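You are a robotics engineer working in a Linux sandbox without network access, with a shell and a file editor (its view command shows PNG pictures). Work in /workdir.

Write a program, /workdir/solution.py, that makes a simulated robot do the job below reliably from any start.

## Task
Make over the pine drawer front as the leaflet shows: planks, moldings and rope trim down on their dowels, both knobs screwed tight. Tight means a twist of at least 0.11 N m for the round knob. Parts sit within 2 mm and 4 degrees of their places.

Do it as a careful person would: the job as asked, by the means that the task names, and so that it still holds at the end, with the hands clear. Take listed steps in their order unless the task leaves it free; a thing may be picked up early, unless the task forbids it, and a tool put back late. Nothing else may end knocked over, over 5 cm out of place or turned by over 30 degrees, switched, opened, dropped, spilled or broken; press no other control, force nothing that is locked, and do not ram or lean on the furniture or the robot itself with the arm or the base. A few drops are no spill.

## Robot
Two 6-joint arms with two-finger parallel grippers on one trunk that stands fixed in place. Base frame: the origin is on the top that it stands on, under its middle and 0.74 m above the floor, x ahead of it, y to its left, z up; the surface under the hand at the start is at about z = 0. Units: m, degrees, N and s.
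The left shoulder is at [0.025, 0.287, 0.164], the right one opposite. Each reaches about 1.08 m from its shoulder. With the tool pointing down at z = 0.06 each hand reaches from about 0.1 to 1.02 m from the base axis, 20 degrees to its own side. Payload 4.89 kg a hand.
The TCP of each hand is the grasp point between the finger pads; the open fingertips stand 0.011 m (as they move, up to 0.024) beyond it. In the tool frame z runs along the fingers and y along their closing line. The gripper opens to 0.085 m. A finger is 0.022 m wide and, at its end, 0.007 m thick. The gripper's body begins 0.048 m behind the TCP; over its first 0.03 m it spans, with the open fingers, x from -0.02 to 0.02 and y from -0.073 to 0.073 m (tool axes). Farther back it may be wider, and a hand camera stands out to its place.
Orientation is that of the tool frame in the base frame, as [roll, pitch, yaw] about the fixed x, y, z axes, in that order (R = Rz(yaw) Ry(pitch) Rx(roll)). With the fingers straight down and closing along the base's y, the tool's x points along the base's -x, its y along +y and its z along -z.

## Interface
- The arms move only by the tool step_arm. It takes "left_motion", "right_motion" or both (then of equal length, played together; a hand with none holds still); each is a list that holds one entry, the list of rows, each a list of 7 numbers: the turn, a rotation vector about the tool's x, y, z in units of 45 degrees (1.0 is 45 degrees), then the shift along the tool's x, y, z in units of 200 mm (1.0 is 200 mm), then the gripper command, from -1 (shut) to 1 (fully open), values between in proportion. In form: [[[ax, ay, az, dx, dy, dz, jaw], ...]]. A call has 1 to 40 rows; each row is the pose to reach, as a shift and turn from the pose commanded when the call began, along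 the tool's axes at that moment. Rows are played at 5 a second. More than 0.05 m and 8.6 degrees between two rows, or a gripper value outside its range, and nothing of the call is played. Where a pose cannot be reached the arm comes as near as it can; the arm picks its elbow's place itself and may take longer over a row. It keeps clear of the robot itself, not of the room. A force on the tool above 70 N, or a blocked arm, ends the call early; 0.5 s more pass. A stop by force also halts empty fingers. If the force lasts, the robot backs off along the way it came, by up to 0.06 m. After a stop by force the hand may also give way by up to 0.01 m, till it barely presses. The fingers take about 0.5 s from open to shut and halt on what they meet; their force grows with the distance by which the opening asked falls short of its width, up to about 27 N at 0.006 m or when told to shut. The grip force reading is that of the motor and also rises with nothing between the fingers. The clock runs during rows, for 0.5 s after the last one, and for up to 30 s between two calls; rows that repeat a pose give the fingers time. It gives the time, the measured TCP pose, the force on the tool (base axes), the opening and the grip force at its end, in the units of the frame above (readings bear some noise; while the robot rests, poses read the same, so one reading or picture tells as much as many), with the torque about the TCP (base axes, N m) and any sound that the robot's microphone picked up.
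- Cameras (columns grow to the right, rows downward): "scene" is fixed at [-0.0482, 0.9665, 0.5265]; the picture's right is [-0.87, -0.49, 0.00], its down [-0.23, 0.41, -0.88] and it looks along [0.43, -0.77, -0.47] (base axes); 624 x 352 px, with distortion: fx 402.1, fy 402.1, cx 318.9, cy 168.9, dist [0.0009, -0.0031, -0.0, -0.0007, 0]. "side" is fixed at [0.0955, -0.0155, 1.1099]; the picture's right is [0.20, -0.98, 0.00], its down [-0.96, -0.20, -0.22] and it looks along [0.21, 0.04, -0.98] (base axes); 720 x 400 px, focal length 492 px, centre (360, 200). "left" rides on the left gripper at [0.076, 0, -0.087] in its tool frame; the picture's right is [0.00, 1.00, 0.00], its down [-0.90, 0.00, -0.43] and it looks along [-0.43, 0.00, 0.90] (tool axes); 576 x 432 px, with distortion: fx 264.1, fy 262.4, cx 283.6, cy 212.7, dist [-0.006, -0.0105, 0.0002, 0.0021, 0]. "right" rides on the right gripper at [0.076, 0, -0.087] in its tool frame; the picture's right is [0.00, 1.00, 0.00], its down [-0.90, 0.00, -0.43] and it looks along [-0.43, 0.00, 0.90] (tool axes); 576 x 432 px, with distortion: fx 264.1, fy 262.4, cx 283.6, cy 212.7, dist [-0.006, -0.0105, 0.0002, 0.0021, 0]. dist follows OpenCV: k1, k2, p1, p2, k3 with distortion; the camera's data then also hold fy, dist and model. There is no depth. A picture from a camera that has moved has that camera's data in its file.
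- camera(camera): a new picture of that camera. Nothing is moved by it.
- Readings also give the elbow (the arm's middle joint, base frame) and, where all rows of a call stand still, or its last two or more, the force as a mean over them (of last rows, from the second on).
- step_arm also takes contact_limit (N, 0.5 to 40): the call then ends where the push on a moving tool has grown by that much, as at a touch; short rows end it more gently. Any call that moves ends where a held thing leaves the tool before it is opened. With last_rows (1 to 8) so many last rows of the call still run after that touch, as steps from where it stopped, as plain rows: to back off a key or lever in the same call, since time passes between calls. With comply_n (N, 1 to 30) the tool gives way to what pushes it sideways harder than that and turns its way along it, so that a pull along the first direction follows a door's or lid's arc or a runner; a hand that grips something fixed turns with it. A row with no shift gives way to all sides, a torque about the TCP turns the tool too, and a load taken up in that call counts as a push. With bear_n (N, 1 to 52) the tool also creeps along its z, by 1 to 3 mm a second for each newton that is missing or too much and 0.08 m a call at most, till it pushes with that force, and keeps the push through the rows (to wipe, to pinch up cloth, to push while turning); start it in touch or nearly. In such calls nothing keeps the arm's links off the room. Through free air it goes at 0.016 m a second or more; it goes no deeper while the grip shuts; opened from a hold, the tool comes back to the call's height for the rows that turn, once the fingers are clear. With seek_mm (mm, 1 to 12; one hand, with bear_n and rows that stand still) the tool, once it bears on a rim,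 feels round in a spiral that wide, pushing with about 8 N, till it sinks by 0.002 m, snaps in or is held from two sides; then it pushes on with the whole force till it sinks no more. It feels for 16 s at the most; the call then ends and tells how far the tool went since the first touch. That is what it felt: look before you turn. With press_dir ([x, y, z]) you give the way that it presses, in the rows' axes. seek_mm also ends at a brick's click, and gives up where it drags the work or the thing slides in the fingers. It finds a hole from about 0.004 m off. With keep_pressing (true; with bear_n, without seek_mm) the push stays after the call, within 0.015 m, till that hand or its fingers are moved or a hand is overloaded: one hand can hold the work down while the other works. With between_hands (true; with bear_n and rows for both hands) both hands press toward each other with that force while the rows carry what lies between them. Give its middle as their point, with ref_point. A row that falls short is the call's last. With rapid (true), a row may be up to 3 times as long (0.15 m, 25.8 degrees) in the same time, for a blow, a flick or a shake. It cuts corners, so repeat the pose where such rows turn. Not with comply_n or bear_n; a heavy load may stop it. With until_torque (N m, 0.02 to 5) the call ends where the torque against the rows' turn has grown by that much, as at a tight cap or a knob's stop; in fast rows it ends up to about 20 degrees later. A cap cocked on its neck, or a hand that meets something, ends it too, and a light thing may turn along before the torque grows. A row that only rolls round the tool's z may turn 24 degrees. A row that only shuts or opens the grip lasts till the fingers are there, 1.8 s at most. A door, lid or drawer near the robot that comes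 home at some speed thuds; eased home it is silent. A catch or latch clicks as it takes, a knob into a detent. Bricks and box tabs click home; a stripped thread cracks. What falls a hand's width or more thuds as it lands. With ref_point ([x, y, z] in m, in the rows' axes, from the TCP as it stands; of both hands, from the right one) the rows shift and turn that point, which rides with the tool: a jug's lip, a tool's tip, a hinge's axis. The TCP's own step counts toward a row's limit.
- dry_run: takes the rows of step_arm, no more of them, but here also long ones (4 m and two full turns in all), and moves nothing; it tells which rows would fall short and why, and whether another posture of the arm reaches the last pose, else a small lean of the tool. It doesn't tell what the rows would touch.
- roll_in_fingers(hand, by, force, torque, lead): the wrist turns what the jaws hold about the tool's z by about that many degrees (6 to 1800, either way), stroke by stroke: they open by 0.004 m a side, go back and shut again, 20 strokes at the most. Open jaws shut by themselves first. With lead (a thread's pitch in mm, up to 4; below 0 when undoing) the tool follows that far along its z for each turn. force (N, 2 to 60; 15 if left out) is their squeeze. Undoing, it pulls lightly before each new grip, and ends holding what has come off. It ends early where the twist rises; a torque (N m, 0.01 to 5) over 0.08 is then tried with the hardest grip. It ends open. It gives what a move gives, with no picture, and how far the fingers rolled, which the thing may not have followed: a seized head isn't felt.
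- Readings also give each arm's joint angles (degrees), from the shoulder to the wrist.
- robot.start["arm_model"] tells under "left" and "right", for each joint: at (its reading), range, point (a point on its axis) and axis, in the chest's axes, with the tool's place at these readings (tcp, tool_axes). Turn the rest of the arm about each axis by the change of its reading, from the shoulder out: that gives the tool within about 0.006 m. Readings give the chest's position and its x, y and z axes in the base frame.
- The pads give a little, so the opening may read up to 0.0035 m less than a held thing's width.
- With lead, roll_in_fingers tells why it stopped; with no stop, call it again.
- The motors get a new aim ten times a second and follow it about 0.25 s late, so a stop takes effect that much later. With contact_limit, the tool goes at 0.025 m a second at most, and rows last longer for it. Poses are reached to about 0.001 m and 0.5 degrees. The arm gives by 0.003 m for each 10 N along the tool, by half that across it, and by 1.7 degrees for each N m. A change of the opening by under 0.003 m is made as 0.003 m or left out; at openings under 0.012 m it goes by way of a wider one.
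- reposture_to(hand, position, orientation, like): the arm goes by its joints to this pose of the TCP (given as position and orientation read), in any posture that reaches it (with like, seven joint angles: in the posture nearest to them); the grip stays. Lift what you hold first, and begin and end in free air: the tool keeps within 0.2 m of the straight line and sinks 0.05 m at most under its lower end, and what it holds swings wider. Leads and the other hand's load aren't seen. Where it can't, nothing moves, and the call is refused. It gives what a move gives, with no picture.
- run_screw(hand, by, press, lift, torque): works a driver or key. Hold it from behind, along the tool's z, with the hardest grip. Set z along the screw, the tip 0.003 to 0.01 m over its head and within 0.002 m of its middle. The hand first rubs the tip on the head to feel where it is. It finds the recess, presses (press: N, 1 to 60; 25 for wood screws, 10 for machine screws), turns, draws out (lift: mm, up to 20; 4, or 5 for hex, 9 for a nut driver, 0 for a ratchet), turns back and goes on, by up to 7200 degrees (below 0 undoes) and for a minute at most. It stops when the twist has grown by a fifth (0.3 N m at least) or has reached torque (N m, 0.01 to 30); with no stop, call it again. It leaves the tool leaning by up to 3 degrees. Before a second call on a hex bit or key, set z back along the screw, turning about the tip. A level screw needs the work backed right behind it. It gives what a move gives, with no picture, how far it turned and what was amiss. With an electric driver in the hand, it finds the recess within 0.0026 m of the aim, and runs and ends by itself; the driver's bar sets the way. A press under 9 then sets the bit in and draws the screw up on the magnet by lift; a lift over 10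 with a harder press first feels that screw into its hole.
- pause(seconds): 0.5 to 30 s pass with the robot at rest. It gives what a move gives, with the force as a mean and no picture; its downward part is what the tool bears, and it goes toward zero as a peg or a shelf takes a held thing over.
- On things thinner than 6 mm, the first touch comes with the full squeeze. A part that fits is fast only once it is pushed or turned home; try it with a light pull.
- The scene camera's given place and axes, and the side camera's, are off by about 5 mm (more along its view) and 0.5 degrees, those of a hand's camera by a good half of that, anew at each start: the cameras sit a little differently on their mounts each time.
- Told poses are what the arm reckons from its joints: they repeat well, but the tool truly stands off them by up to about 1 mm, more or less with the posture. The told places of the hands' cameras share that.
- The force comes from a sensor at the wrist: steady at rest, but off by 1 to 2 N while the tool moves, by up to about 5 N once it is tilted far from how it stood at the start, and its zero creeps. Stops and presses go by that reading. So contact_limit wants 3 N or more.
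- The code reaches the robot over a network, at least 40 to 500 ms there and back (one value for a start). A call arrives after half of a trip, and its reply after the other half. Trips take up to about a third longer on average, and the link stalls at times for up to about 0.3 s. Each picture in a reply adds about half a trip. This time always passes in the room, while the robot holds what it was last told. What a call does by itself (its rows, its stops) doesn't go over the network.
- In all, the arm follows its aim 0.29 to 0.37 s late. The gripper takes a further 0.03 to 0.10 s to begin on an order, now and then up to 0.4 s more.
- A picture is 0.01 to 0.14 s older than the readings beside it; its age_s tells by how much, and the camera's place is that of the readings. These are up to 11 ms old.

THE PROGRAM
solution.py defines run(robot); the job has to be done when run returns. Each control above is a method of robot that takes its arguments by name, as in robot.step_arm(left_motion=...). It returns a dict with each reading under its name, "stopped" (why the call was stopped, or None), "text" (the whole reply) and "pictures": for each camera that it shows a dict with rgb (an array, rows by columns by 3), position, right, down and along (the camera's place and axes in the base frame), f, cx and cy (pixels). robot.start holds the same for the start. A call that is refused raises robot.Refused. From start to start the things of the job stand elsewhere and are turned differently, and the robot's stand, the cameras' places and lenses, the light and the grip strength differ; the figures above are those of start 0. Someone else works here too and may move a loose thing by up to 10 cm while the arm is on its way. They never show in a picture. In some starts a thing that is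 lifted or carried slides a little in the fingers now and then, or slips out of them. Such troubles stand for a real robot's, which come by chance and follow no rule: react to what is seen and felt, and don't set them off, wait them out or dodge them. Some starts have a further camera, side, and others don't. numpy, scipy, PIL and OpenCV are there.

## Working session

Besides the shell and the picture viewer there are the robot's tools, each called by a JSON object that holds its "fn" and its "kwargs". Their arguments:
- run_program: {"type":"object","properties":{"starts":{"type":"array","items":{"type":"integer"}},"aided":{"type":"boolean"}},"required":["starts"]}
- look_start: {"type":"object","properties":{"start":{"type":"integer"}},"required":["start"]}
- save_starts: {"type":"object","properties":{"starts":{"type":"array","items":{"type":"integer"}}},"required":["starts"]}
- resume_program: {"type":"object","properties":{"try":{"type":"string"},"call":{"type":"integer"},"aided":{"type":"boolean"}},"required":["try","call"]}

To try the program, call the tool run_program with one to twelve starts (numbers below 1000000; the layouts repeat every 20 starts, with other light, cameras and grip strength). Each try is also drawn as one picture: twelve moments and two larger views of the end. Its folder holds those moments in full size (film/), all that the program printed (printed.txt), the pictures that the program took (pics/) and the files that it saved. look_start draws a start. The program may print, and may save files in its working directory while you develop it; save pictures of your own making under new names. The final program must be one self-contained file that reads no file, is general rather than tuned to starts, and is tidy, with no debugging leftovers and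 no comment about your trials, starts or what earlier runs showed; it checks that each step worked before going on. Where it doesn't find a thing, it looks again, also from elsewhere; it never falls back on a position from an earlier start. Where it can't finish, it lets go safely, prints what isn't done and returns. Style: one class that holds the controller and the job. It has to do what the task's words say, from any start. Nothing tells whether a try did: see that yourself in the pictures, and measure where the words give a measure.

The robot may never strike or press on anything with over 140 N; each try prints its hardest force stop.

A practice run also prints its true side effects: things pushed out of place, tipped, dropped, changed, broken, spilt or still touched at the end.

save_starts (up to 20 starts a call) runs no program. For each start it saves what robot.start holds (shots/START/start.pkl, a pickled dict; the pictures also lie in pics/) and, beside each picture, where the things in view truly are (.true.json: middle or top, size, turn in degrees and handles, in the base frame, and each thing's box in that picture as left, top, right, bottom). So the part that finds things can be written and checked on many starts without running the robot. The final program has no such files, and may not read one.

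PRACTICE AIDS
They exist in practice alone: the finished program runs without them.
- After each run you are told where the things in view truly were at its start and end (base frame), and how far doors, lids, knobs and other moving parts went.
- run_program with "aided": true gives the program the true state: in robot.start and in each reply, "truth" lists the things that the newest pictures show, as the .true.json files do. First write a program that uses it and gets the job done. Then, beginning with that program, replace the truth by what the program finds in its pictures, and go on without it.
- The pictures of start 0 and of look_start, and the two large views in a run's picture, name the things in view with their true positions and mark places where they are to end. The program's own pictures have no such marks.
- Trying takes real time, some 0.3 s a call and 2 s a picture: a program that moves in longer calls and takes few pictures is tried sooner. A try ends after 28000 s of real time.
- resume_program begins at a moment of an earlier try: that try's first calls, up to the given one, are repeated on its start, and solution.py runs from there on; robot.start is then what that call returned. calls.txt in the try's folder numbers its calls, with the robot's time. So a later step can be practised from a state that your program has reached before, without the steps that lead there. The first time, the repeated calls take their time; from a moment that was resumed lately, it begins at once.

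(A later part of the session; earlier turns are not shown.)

```bash
cd /workdir/dev && sed -n 250,312p a_vision.py; ls ../runs; cat ../runs/012_start3/log.txt | cut -c1-200 | head -120
```

```text
    return mask.view(bool)


def in_sight(hidden, pixels, border=3):
    height, width = hidden.shape
    col, row = np.moveaxis(np.round(pixels).astype(int), -1, 0)
    inside = (col >= border) & (col < width - border) & (row >= border) & (row < height - border)
    return inside & ~hidden[np.clip(row, 0, height - 1), np.clip(col, 0, width - 1)]


# ---------------------------------------------------------------- measuring a pose

def outline(view, corners, frame):
    """Points on the outline of a convex body (its own frame), their pixels, outward normals and runs."""
    pixels = project(view, carry(frame, corners))
    first = cv2.convexHull(pixels.astype(np.float32), returnPoints=False)[:, 0]
    runs = corners[np.roll(first, -1)] - corners[first]
    lengths = np.minimum(np.linalg.norm(pixels[np.roll(first, -1)] - pixels[first], axis=1), 1500)
    lengths[np.linalg.norm(runs, axis=1) < 0.05] *= 2   # short sides are few, so they are sampled densely
    marks = np.interp(np.arange(1.5, lengths.sum(), 3), np.r_[0, np.cumsum(lengths)], np.arange(len(first) + 1))
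    side = np.minimum(marks.astype(int), len(first) - 1)
    points = corners[first[side]] + (marks - side)[:, None] * runs[side]
    runs = runs[side] / (np.linalg.norm(runs[side], axis=1, keepdims=True) + 1e-12)
    at = project(view, carry(frame, points))
    along = project(view, carry(frame, points + 1e-4 * runs)) - at
    along /= np.linalg.norm(along, axis=1, keepdims=True) + 1e-12
    return points, at, np.c_[along[:, 1], -along[:, 0]], runs


def find_edges(view, at, normals, reach):
    """Along each normal: the offset of the best edge (pixels), its strength, and whether the board lies beyond."""
    steps = np.arange(-reach - 3, reach + 3.01, 0.5)
    tangents = np.c_[-normals[:, 1], normals[:, 0]]
    lines = at[:, None] + steps[None, :, None] * normals[:, None]
    colours = np.mean([sample(view.image, lines + s * tangents[:, None]) for s in (-1.5, -0.5, 0.5, 1.5)], 0)
    colours = cv2.GaussianBlur(colours, (5, 1), 1.0)
    on_board = (greenness(colours) / (colours[..., 1] + 5))[:, steps > 0].max(1) > 0.085
    change = colours[:, 6:-2] - colours[:, 2:-6]
    level = colours[:, 4:-4, 1] + 25
    any_edge = np.sqrt(greenness(change) ** 2 + (0.3 * change.mean(2)) ** 2
                       + (0.3 * (change[..., 0] - change[..., 2])) ** 2)
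    slope = np.where(on_board[:, None], greenness(change), any_edge)
    steps = steps[4:-4]
    best = np.argmax(slope * np.exp(-0.5 * (steps / (1.2 * reach)) ** 2), 1)
    inner = np.clip(best, 1, len(steps) - 2)
    rows = np.arange(len(at))
    before, peak, after = slope[rows, inner - 1], slope[rows, inner], slope[rows, inner + 1]
    fine = np.clip(0.5 * (after - before) / np.maximum(2 * peak - before - after, 1e-6), -1, 1)
    return steps[inner] + 0.5 * fine, np.where(best == inner, peak / level[rows, inner], 0), on_board


def find_pin(view, frame, shape, reach):
    """Pixel of the tip of a dowel or stud expected at this frame, and how well it matches (0 to 1)."""
    circles = [project(view, carry(frame, ring(radius, height))) for radius, height in shape]
    low, high = np.floor(np.vstack(circles).min(0)) - 3, np.ceil(np.vstack(circles).max(0)) + 3
    width, height = (high - low + 1).astype(int)
    zoom = 5
    labels = np.zeros((height * zoom, width * zoom), np.uint8)
    for label, points in enumerate((np.vstack(circles[:2]), np.vstack(circles[1:]), circles[2]), 1):
        hull = cv2.convexHull(np.round(((points - low + 0.5) * zoom - 0.5) * 16).astype(np.int32))
        cv2.fillConvexPoly(labels, hull, label, cv2.LINE_8, 4)
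    ys, xs = np.mgrid[:height * zoom, :width * zoom].astype(np.float32) / zoom
    shades = [(labels == label) * ramp for label in range(4)
002_start0
003_start6
004_start1
005_start1
006_start1
006_start4
007_start20
007_start21
007_start22
007_start23
007_start25
007_start27
007_start28
007_start29
007_start35
007_start36
008_start0
008_start1
008_start2
008_start3
009_start1
010_start1
011_start1
012_start1
012_start3
012_start4
012_start6
013_start3
014_start3
015_start3
016_start3
[0] === fill dark plank call 0 shot 0
[0] > survey
[30] > calibrate 
[36]   fit [8] chg [0.97, -4.25, 7.1, 0.01, -0.04, -0.92] doubt [0.26, 0.08, 0.32] share 1.00 ends 1.00 pins 0 bias 0.16
[36]   fit [8] chg [-1.25, 4.2, 6.7, 0.11, -0.09, -0.93] doubt [0.11, 0.06, 0.14] share 1.00 ends 1.00 pins 11 bias -0.05
[38]   fit [9] chg [0.79, -1.61, 5.81, -0.22, -0.04, -0.82] doubt [0.2, 0.16, 0.78] share 1.00 ends 0.00 pins 0 bias -0.20
[38]   fit [9] chg [-1.0, 1.64, 6.23, -0.05, 0.03, -0.84] doubt [0.06, 0.05, 0.21] share 1.00 ends 0.00 pins 6 bias -0.07
[43]   fit [10] chg [-1.82, -2.47, 6.26, 0.15, -0.16, -0.93] doubt [0.15, 0.21, 0.95] share 1.00 ends 0.00 pins 0 bias -0.19
[43]   fit [10] chg [1.81, 2.44, 6.49, -0.12, 0.13, -0.92] doubt [0.04, 0.07, 0.24] share 1.00 ends 0.00 pins 7 bias -0.01
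[50]   fit [11] chg [1.95, -3.92, 6.26, -0.13, 0.17, -0.94] doubt [0.14, 0.21, 0.95] share 1.00 ends 0.00 pins 0 bias -0.17
[50]   fit [11] chg [-2.02, 4.13, 6.69, -0.12, -0.2, -0.89] doubt [0.04, 0.07, 0.16] share 1.00 ends 0.00 pins 8 bias 0.15
[55]   fit [12] chg [0.81, -1.07, 6.24, 0.07, -0.05, -0.83] doubt [0.21, 0.16, 0.78] share 1.00 ends 0.00 pins 0 bias -0.07
[55]   fit [12] chg [-0.96, 1.05, 6.14, 0.06, 0.02, -0.85] doubt [0.06, 0.05, 0.21] share 1.00 ends 0.00 pins 6 bias -0.05
[55]   mount [-0.95, -0.56, 6.22, 0.08, -0.0, -0.17] [309.26, 20.04, 9.0, 0.0, 0.0, 269.09] 0.9962264150943396
[65]   fit [13] chg [-1.65, -1.84, 7.19, -0.13, -0.22, -0.17] doubt [0.1, 0.05, 0.14] share 1.00 ends 1.00 pins 10 bias -0.13
[65]   fit [13] chg [1.5, 1.75, 7.79, 0.28, 0.11, -0.2] doubt [0.25, 0.08, 0.31] share 1.00 ends 1.00 pins 0 bias 0.17
[68]   fit [14] chg [-1.74, -3.92, 5.88, -0.42, -0.05, -0.27] doubt [0.05, 0.05, 0.19] share 1.00 ends 0.00 pins 7 bias -0.19
[68]   fit [14] chg [1.39, 4.01, 5.54, -0.02, 0.02, -0.26] doubt [0.19, 0.15, 0.76] share 1.00 ends 0.00 pins 0 bias -0.13
[72]   fit [15] chg [5.17, -1.56, 5.29, 0.05, -0.39, -0.28] doubt [0.04, 0.07, 0.2] share 1.00 ends 0.00 pins 8 bias -0.07
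[72]   fit [15] chg [-5.23, 1.54, 5.48, 0.03, 0.25, -0.28] doubt [0.13, 0.2, 0.94] share 1.00 ends 0.00 pins 0 bias -0.01
[80]   fit [16] chg [-4.15, 2.2, 6.05, -0.11, 0.19, -0.28] doubt [0.04, 0.06, 0.16] share 1.00 ends 0.00 pins 8 bias 0.11
[80]   fit [16] chg [4.13, -2.02, 5.81, -0.11, -0.24, -0.32] doubt [0.13, 0.21, 0.94] share 1.00 ends 0.00 pins 0 bias -0.01
[84]   fit [17] chg [-1.58, -4.48, 5.94, -0.29, -0.07, -0.28] doubt [0.05, 0.05, 0.19] share 1.00 ends 0.00 pins 7 bias -0.08
[84]   fit [17] chg [1.58, 4.49, 5.95, 0.25, 0.06, -0.27] doubt [0.21, 0.16, 0.78] share 1.00 ends 0.00 pins 0 bias -0.04
[84]   mount [-2.43, 1.0, 6.98, -0.24, 0.1, -0.11] [309.65, 19.55, 9.0, 0.0, 0.0, 268.97] 0.9910979228486647
[87]   fit [18] chg [-0.0, 0.1, 0.31, -0.11, -0.05, 0.01] doubt [0.07, 0.04, 0.09] share 1.00 ends 1.00 pins 13 bias -0.20
[87]   fit [18] chg [-0.04, -0.03, 0.62, 0.09, 0.03, 0.04] doubt [0.22, 0.08, 0.28] share 1.00 ends 1.00 pins 0 bias 0.01
[87]   mark drilled plank 0.22
[87]   mark drilled plank 0.12
[87]   mark drilled plank 4.39
[87]   mark rope trim 0.16
[87]   mark rope trim 0.30
[87]   mark rope trim 1.62
[87]   stock drilled plank [368.0, 380.0, 9.0, 0.0, 0.0, 0.0] 0.2
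[87]   stock drilled plank [366.0, 246.0, 9.0, 0.0, 0.0, 0.0] 0.1
[87]   stock drilled plank [368.0, 312.0, 9.0, 0.0, 0.0, 0.0] 4.4
[87]   stock rope trim [440.0, 18.0, 9.0, 0.0, 0.0, 89.23] 0.2
[87]   stock rope trim [506.0, -62.0, 9.0, 0.0, 0.0, 93.85] 0.3
[87]   stock rope trim [368.0, -326.0, 9.0, 0.0, 0.0, 178.46] 1.6
[87]   stock short molding [298.0, -254.0, 9.0, 0.0, 0.0, 0.0] 0.0
[87]   stock short molding [296.0, -198.0, 9.0, 0.0, 0.0, 177.17] 0.0
[87]   stock knob [432.0, -280.0, 9.0, 0.0, 0.0, 0.0] 0.0
[87]   stock knob [436.0, -202.0, 9.0, 0.0, 0.0, 0.0] 0.0
[87] > find dark plank
[97]   mark drilled plank 0.20
[97]   fit [19, 20] chg [0.67, 1.23, 0.0, 0.0, 0.0, -1.0] doubt [0.06, 0.04, 0.0] share 1.00 ends 1.00 pins 0 bias 0.80
[97]   inspected ('dark plank', [366.67, 247.23, 9.0, 0.0, 0.0, -1.0], True)
[97] > pick dark plank 
[103]   touch above end -0.0 free [366.4, 246.9, 36.0, -0.1, 0.0, -1.0] off [-0.27, -0.33] [-0.2, 0.1, 0.4] 0.0465
[109] > check_unmoved dark plank
[109]   fit [21] chg [0.0, -0.3, 0.0, 0.0, 0.0, -0.01] doubt [0.0, 0.03, 0.0] share 1.00 ends 0.00 pins 0 bias 0.73
[115] > set_bar dark plank
[115] > check_level
[115]   fit [22] chg [0.0, 0.11, -0.87, 0.0, 0.18, -0.03] doubt [0.0, 0.04, 1.34] share 1.00 ends 0.00 pins 0 bias 0.28
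[120]   fit [23] chg [0.38, -0.16, 0.0, 0.0, 0.0, -0.03] doubt [0.04, 0.07, 0.0] share 1.00 ends 0.00 pins 6 bias -0.44
[133]   touch above end 1.9 stopped [352.8, 18.8, 54.4, 0.0, 0.0, -91.0] off [-0.07, 0.34] [-1.1, -0.6, 1.3] 0.0339
[133] > let_go
[136] > press_home dark plank
[142]   touch above end 7.0 stopped [354.6, 133.3, 62.8, 0.0, -0.1, -91.0] off [-0.36, -0.07] [0.4, -0.1, 2.5] 0.0
[148]   touch above end 7.0 stopped [350.6, -97.1, 62.8, 0.0, -0.2, -91.0] off [-0.17, -0.51] [0.4, -0.4, 1.9] 0.0
[152]   fit [24] chg [-0.45, 0.17, 0.0, 0.0, 0.0, 0.05] doubt [0.05, 0.05, 0.0] share 1.00 ends 0.00 pins 8 bias -0.25
[152] === fill dark plank call 79 shot 25
[152] > find dark plank
[159]   mark drilled plank 0.15
[159]   fit [25, 26] chg [0.74, 1.18, 0.0, 0.0, 0.0, -1.09] doubt [0.06, 0.04, 0.0] share 1.00 ends 1.00 pins 0 bias 0.72
[159]   inspected ('dark plank', [368.74, 381.18, 9.0, 0.0, 0.0, -1.09], True)
[159] > pick dark plank 
[165]   touch above end 0.9 free [369.3, 381.3, 36.9, -0.0, 0.1, -1.1] off [0.56, 0.12] [0.5, 0.3, 1.1] 0.0465
[169] > check_unmoved dark plank
[169]   fit [27] chg [0.0, -0.01, 0.0, 0.0, 0.0, 0.04] doubt [0.0, 0.03, 0.0] share 1.00 ends 0.00 pins 0 bias 0.64
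[175] > set_bar dark plank
[175] > check_level
[175]   fit [28] chg [0.0, 0.16, -0.78, 0.0, 0.01, 0.03] doubt [0.0, 0.04, 1.35] share 1.00 ends 0.00 pins 0 bias 0.25
[179]   fit [29] chg [0.1, -0.12, 0.0, 0.0, 0.0, -0.04] doubt [0.04, 0.08, 0.0] share 1.00 ends 0.00 pins 5 bias -0.17
[188]   touch above end 1.9 stopped [281.9, 20.0, 54.7, 0.1, 0.0, -91.1] off [-0.43, 0.09] [-0.1, 0.0, 1.3] 0.0339
[188] > let_go
[191] > press_home dark plank
[198]   touch above end 7.1 stopped [284.7, 134.6, 62.9, 0.1, 0.0, -91.1] off [0.27, -0.41] [0.1, -0.4, 1.0] 0.0
[203]   touch above end 7.2 stopped [280.8, -94.8, 63.0, 0.1, 0.3, -90.6] off [0.56, 0.16] [0.1, 0.0, 1.2] 0.0
[207]   fit [30] chg [0.1, -0.11, 0.0, 0.0, 0.0, 0.03] doubt [0.04, 0.05, 0.0] share 1.00 ends 0.00 pins 9 bias -0.24
[207] === fill drilled plank call 110 shot 31
[207] > find drilled plank
[215]   mark drilled plank 7.68
[215]   fit [31, 32] chg [-0.29, 2.08, 0.0, 0.0, 0.0, -0.98] doubt [0.06, 0.04, 0.0] share 1.00 ends 1.00 pins 0 bias 0.49
[215]   inspected ('drilled plank', [367.71, 314.08, 9.0, 0.0, 0.0, -0.98], True)
[215] > pick drilled plank 
[220]   touch above end -0.7 free [368.5, 314.0, 36.3, -0.3, 0.1, -0.9] off [0.79, -0.08] [-0.1, 0.0, 0.6] 0.0459
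[228] > check_unmoved drilled plank
[228]   fit [33] chg [0.0, -0.19, 0.0, 0.0, 0.0, -0.12] doubt [0.0, 0.03, 0.0] share 1.00 ends 0.00 pins 0 bias 0.09
[233] > set_bar drilled plank
[233] > check_level
[233]   fit [34] chg [0.0, 0.02, -0.31, 0.0, 0.29, -0.08] doubt [0.0, 0.04, 1.34] share 1.00 ends 0.00 pins 0 bias 0.11
[238]   fit [35] chg [0.27, 0.04, 0.0, 0.0, 0.0, -0.05] doubt [0.05, 0.1, 0.0] share 1.00 ends 0.00 pins 1 bias -0.28
[247]   touch above end 9.3 stopped [317.5, 19.4, 62.4, 0.0, 0.0, -91.2] off [-0.06, -0.07] [0.3, 0.4, 1.3] 0.0339
[247] > let_go
[250] > press_home drilled plank
[257]   touch above end 7.1 stopped [319.7, 139.4, 62.9, 0.1, 0.0, -91.2] off [-0.09, 0.42] [0.5, 0.4, 3.0] 0.0
[262]   touch above end 7.1 stopped [316.1, -101.5, 62.9, -0.1, -0.1, -91.1] off [0.78, -0.53] [0.4, -0.4, 1.4] 0.0
[266]   fit [36] chg [-0.32, -0.18, 0.0, 0.0, 0.0, -0.02] doubt [0.04, 0.05, 0.0] share 1.00 ends 0.00 pins 9 bias -0.38
[266] === fill long molding call 143 shot 37
[266] > find long molding
[279]   mark rope trim 0.40
[279]   fit [37, 38] chg [5.8, -1.16, 0.0, 0.0, 0.0, -0.05] doubt [0.36, 0.06, 0.0] share 0.63 ends 0.14 pins 0 bias -1.14
[279]   fit [37, 38] chg [-0.02, 0.03, 0.0, 0.0, 0.0, -0.2] doubt [0.13, 0.05, 0.0] share 0.86 ends 0.93 pins 0 bias 0.31
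[279]   inspected ('long molding', [440.03, 18.02, 9.0, 0.0, 0.0, 269.03], True)
[279] > pick long molding 
[289]   touch above end 0.2 free [440.2, 17.8, 42.1, 0.1, 0.1, -91.1] off [0.17, -0.22] [-0.5, 0.8, 0.7] 0.0345
[290] > check_unmoved long molding
[290]   fit [39] chg [0.0, 0.31, 0.0, 0.0, 0.0, 0.01] doubt [0.0, 0.03, 0.0] share 0.99 ends 0.00 pins 0 bias -0.14
[295] > set_bar long molding
[295] > check_level
[295]   fit [40] chg [0.0, -0.01, 0.01, 0.0, 0.02, 0.09] doubt [0.0, 0.03, 1.66] share 1.00 ends 0.00 pins 0 bias 0.01
[303]   fit [41] chg [-0.37, -0.08, 0.0, 0.0, 0.0, 0.12] doubt [0.05, 0.08, 0.0] share 1.00 ends 0.00 pins 5 bias -0.30
[315]   touch above end 5.1 stopped [381.9, 18.6, 62.9, -0.1, -0.1, 89.0] off [0.6, -0.09] [-0.6, 0.0, 1.8] 0.0216
[315] > let_go
[318] > press_home long molding
[324]   touch above end 6.7 stopped [380.1, -81.6, 67.5, -0.1, -0.1, 89.0] off [0.48, -0.25] [-0.3, 0.8, 1.8] 0.0
[330]   touch above end 6.6 stopped [381.9, 118.9, 67.4, 0.2, 0.0, 89.5] off [-1.09, 0.28] [0.0, 0.7, 1.7] 0.0
[333]   fit [42] chg [-0.26, 0.41, 0.0, 0.0, 0.0, 0.07] doubt [0.05, 0.06, 0.0] share 1.00 ends 0.00 pins 7 bias -0.74
[333] === fill long molding call 177 shot 43
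```

View /workdir/start0/pics/000_scene.png

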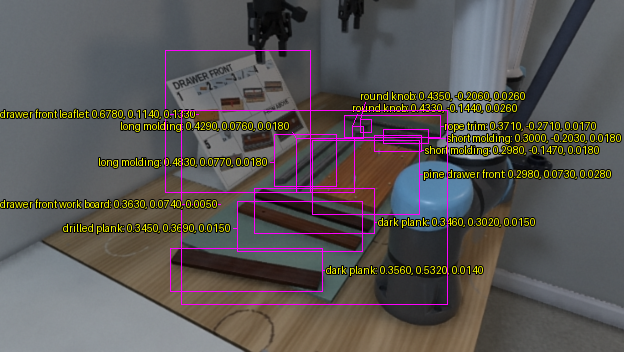

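```bash
cd /workdir/runs/012_start1 && ls && cat printed.txt | head -30 && grep -v "fit \[" log.txt | cut -c1-180 | sed -n '40,110p'
```

```text
calls.txt
film
film.png
log.txt
pics
printed.txt
shots.pkl
solution.py
dark plank: the dark plank does not go onto its pins
drilled plank: stopped in row 16 (left hand): the held thing left the tool; the commanded pose is now the measured one
drilled plank: no drilled plank is found
drilled plank: no drilled plank is found
drilled plank: no drilled plank is found
drilled plank: no drilled plank is found
drilled plank: no drilled plank is found
drilled plank: no drilled plank is found
Not done: drilled plank, long molding, long molding, short molding, short molding, rope trim, knob, knob
[159]   touch above end -0.1 free [361.5, 305.4, 35.9, -0.2, 0.1, -3.1] off [0.72, -0.23] [0.5, 0.3, 0.7] 0.0463
[166] > check_unmoved dark plank
[172] > set_bar dark plank
[172] > check_level
[188]   touch above end 8.1 stopped [268.6, 82.6, 60.0, 0.1, -0.3, -93.1] off [-0.21, 0.65] [-0.4, 0.4, -0.7] 0.0341
[199]   touch above end 10.1 stopped [268.7, 80.1, 62.0, -0.1, 0.3, -93.3] off [-0.02, -0.15] [-0.2, 2.1, 0.9] 0.0341
[209]   touch above end 8.4 stopped [268.8, 82.9, 60.3, 0.1, -0.4, -92.8] off [-0.1, -0.74] [-0.1, -1.8, 1.2] 0.0341
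[220]   touch above end 7.8 stopped [270.0, 81.7, 59.7, -0.1, 0.0, -93.3] off [-0.11, -0.18] [0.8, 1.0, -0.2] 0.0341
[230]   touch above end 8.7 stopped [267.2, 82.1, 60.6, 0.1, -0.6, -93.1] off [-0.31, 0.09] [1.9, 0.8, 0.5] 0.0341
[237]   touch above end 9.0 stopped [269.0, 78.1, 60.9, -0.1, -0.4, -93.1] off [0.37, -0.45] [0.2, 1.1, 1.0] 0.0341
[243]   touch above end 9.7 stopped [268.8, 85.8, 61.6, -0.1, -0.1, -93.1] off [-0.19, 0.46] [0.0, 0.5, 0.7] 0.0341
[243]   !! set_bar the dark plank does not go onto its pins
[243] > recover
[243] > lay_aside
[252]   touch above end 11.5 stopped [361.0, 305.8, 39.4, 0.1, -0.1, -2.8] off [-0.06, 0.18] [-1.2, 0.8, 1.7] 0.0341
[252] > let_go
[256] === fill dark plank call 143 shot 30
[256] > survey
[287]   mark drilled plank 0.18
[287]   mark drilled plank 4.41
[287]   mark rope trim 0.26
[287]   mark rope trim 0.43
[287]   mark rope trim 2.07
[287]   stock drilled plank [360.0, 306.0, 9.0, 0.0, 0.0, 176.27] 0.2
[287]   stock drilled plank [364.0, 372.0, 9.0, 0.0, 0.0, 176.27] 4.4
[287]   stock rope trim [426.0, 74.0, 9.0, 0.0, 0.0, 87.69] 0.3
[287]   stock rope trim [480.0, 70.0, 9.0, 0.0, 0.0, 87.69] 0.4
[287]   stock rope trim [346.0, -266.0, 9.0, 0.0, 0.0, 176.92] 2.1
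[287]   stock short molding [284.0, -138.0, 9.0, 0.0, 0.0, 0.0] 0.0
[287]   stock short molding [280.0, -194.0, 9.0, 0.0, 0.0, 177.17] 0.0
[287]   stock knob [416.0, -146.0, 9.0, 0.0, 0.0, 0.0] 0.0
[287]   stock knob [412.0, -208.0, 9.0, 0.0, 0.0, 0.0] 0.0
[287] > find dark plank
[303]   mark drilled plank 0.20
[303]   inspected ('dark plank', [359.93, 305.93, 9.0, 0.0, 0.0, 177.16], True)
[303] > pick dark plank 
[308]   touch above end 0.2 free [360.4, 306.3, 36.2, 0.0, -0.1, -2.9] off [0.47, 0.37] [0.6, 0.8, 0.8] 0.0461
[315] > check_unmoved dark plank
[321] > set_bar dark plank
[321] > check_level
[338]   touch above end 2.1 stopped [268.6, 82.1, 54.3, 0.1, -0.2, -93.0] off [0.04, -0.38] [0.3, 0.3, 1.6] 0.0341
[338] > let_go
[341] > press_home dark plank
[348]   touch above end 6.9 stopped [274.7, 197.2, 62.7, -0.1, 0.0, -93.0] off [0.03, -0.18] [0.8, 1.0, 1.7] 0.0
[353]   touch above end 7.1 stopped [263.0, -32.7, 62.9, 0.0, 0.0, -93.0] off [0.55, -0.4] [0.2, 0.5, 1.2] 0.0
[357] === fill drilled plank call 201 shot 46
[357] > find drilled plank
[364]   mark drilled plank 7.75
[364]   inspected ('drilled plank', [364.26, 372.35, 9.0, 0.0, 0.0, 176.92], True)
[364] > pick drilled plank 
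[369]   touch above end 0.2 free [364.3, 372.1, 37.2, -0.1, 0.1, -3.1] off [0.04, -0.25] [0.6, -0.1, 1.4] 0.0461
[370] > check_unmoved drilled plank
[376] > set_bar drilled plank
[376] > check_level
[380]   !! set_bar stopped in row 16 (left hand): the held thing left the tool; the commanded pose is now the measured one
[380] > recover
[380] > let_go
[384] === fill drilled plank call 217 shot 50
[384] > survey
[411]   mark drilled plank 1.24
[411]   mark rope trim 0.31
[411]   mark rope trim 0.30
[411]   mark rope trim 1.24
[411]   stock drilled plank [394.0, 150.0, 9.0, 0.0, 0.0, 88.14] 1.2
[411]   stock rope trim [426.0, 76.0, 9.0, 0.0, 0.0, 87.69] 0.3
[411]   stock rope trim [480.0, 70.0, 9.0, 0.0, 0.0, 87.69] 0.3
[411]   stock rope trim [344.0, -268.0, 9.0, 0.0, 0.0, 176.92] 1.2
[411]   stock short molding [282.0, -138.0, 9.0, 0.0, 0.0, 177.17] 0.0
[411]   stock short molding [278.0, -192.0, 9.0, 0.0, 0.0, 177.17] 0.0
[411]   stock knob [416.0, -146.0, 9.0, 0.0, 0.0, 0.0] 0.0
[411]   stock knob [412.0, -208.0, 9.0, 0.0, 0.0, 0.0] 0.0
```

```bash
cd /workdir/runs && grep -A12 "set_bar rope" 012_start3/log.txt 012_start6/log.txt | cut -c1-190; grep -h "touch" 012_*/log.txt 008_*/log.txt 007_*/log.txt | grep stopped | awk '{print $NF}' | sort | uniq -c | sort -k2 | awk '{printf "%s:%s ",$2,$1}'; echo; cat 008_start2/printed.txt | head
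```

```text
012_start3/log.txt:[554] > set_bar rope trim
012_start3/log.txt-[554] > check_level
012_start3/log.txt-[554]   fit [64] chg [0.0, -0.15, -0.33, 0.0, 0.35, 0.11] doubt [0.0, 0.04, 1.83] share 1.00 ends 0.00 pins 0 bias 0.26
012_start3/log.txt-[559]   fit [65] chg [0.34, 0.67, 0.0, 0.0, 0.0, -0.1] doubt [0.07, 0.11, 0.0] share 0.83 ends 0.00 pins 0 bias -2.29
012_start3/log.txt-[572]   touch above end 15.0 stopped [235.4, 22.2, 67.8, -0.3, -0.1, 88.9] off [0.14, 0.43] [-0.9, 0.7, 1.0] 0.0135
012_start3/log.txt-[572] > let_go
012_start3/log.txt-[575] > press_home rope trim
012_start3/log.txt-[581]   touch above end 6.7 stopped [234.5, -38.0, 66.5, 0.3, 0.1, 88.9] off [0.23, -0.13] [-0.4, 1.2, 1.7] 0.0
012_start3/log.txt-[586]   touch above end 6.5 stopped [235.9, 82.4, 66.3, 0.1, 0.0, 89.3] off [-0.36, 0.29] [-1.1, 1.0, 2.2] 0.0
012_start3/log.txt-[590]   fit [66] chg [-0.4, -0.54, 0.0, 0.0, 0.0, 0.0] doubt [0.11, 0.15, 0.0] share 0.85 ends 0.00 pins 1 bias -2.52
012_start3/log.txt-[590] === fill knob call 321 shot 67
012_start3/log.txt-[590] > find knob
012_start3/log.txt-[596]   fit [67, 68] chg [-0.26, 0.39, 0.0, 0.0, 0.0, 0.0] doubt [0.07, 0.06, 0.0] share 0.99 ends 0.98 pins 0 bias -0.29
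--
012_start6/log.txt:[507] > set_bar rope trim
012_start6/log.txt-[507] > check_level
012_start6/log.txt-[507]   fit [64] chg [0.0, 0.02, -0.39, 0.0, -0.93, 0.01] doubt [0.0, 0.06, 1.86] share 1.00 ends 0.00 pins 0 bias 0.31
012_start6/log.txt-[511]   fit [65] chg [0.11, 0.91, 0.0, 0.0, 0.0, 0.06] doubt [0.07, 0.11, 0.0] share 0.85 ends 0.00 pins 0 bias -1.73
012_start6/log.txt-[523]   touch above end 15.2 stopped [218.2, 71.8, 68.4, 0.3, -0.1, 89.5] off [-0.03, 0.52] [0.4, -0.4, 0.6] 0.0136
012_start6/log.txt-[523] > let_go
012_start6/log.txt-[525] > press_home rope trim
012_start6/log.txt-[531]   touch above end 7.1 stopped [218.2, 11.6, 66.9, -0.1, 0.3, 89.5] off [0.47, 0.16] [0.4, -0.6, 0.7] 0.0
012_start6/log.txt-[536]   touch above end 7.0 stopped [218.0, 131.1, 66.8, 0.2, -0.2, 89.5] off [-0.73, -0.34] [0.7, -0.7, 1.4] 0.0
012_start6/log.txt-[539]   fit [66] chg [-0.01, -0.99, 0.0, 0.0, 0.0, 0.02] doubt [0.13, 0.23, 0.0] share 0.85 ends 0.00 pins 1 bias -1.24
012_start6/log.txt-[539] === fill knob call 333 shot 67
012_start6/log.txt-[539] > find knob
012_start6/log.txt-[545]   fit [67, 68] chg [0.67, 1.28, 0.0, 0.0, 0.0, 0.0] doubt [0.07, 0.06, 0.0] share 0.98 ends 0.96 pins 0 bias -0.36
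0.0:88 0.0081:1 0.0135:1 0.0136:1 0.0216:21 0.0336:4 0.0339:6 0.034:9 0.0341:19 0.0343:2 0.0344:1 0.0345:1 0.0357:7 0.0361:1 0.0463:2 
dark plank: the dark plank lay askew and is laid flat first
dark plank: stopped in row 10 (left hand): the held thing left the tool; the commanded pose is now the measured one
dark plank: the dark plank lay askew and is laid flat first
dark plank: a finger met something beside the dark plank
short molding: a finger met something beside the short molding
short molding: a finger met something beside the short molding
short molding: a finger met something beside the short molding
short molding: a finger met something beside the short molding
short molding: a finger met something beside the short molding
short molding: a finger met something beside the short moldinggrep: 007_*/log.txt: No such file or directory
```

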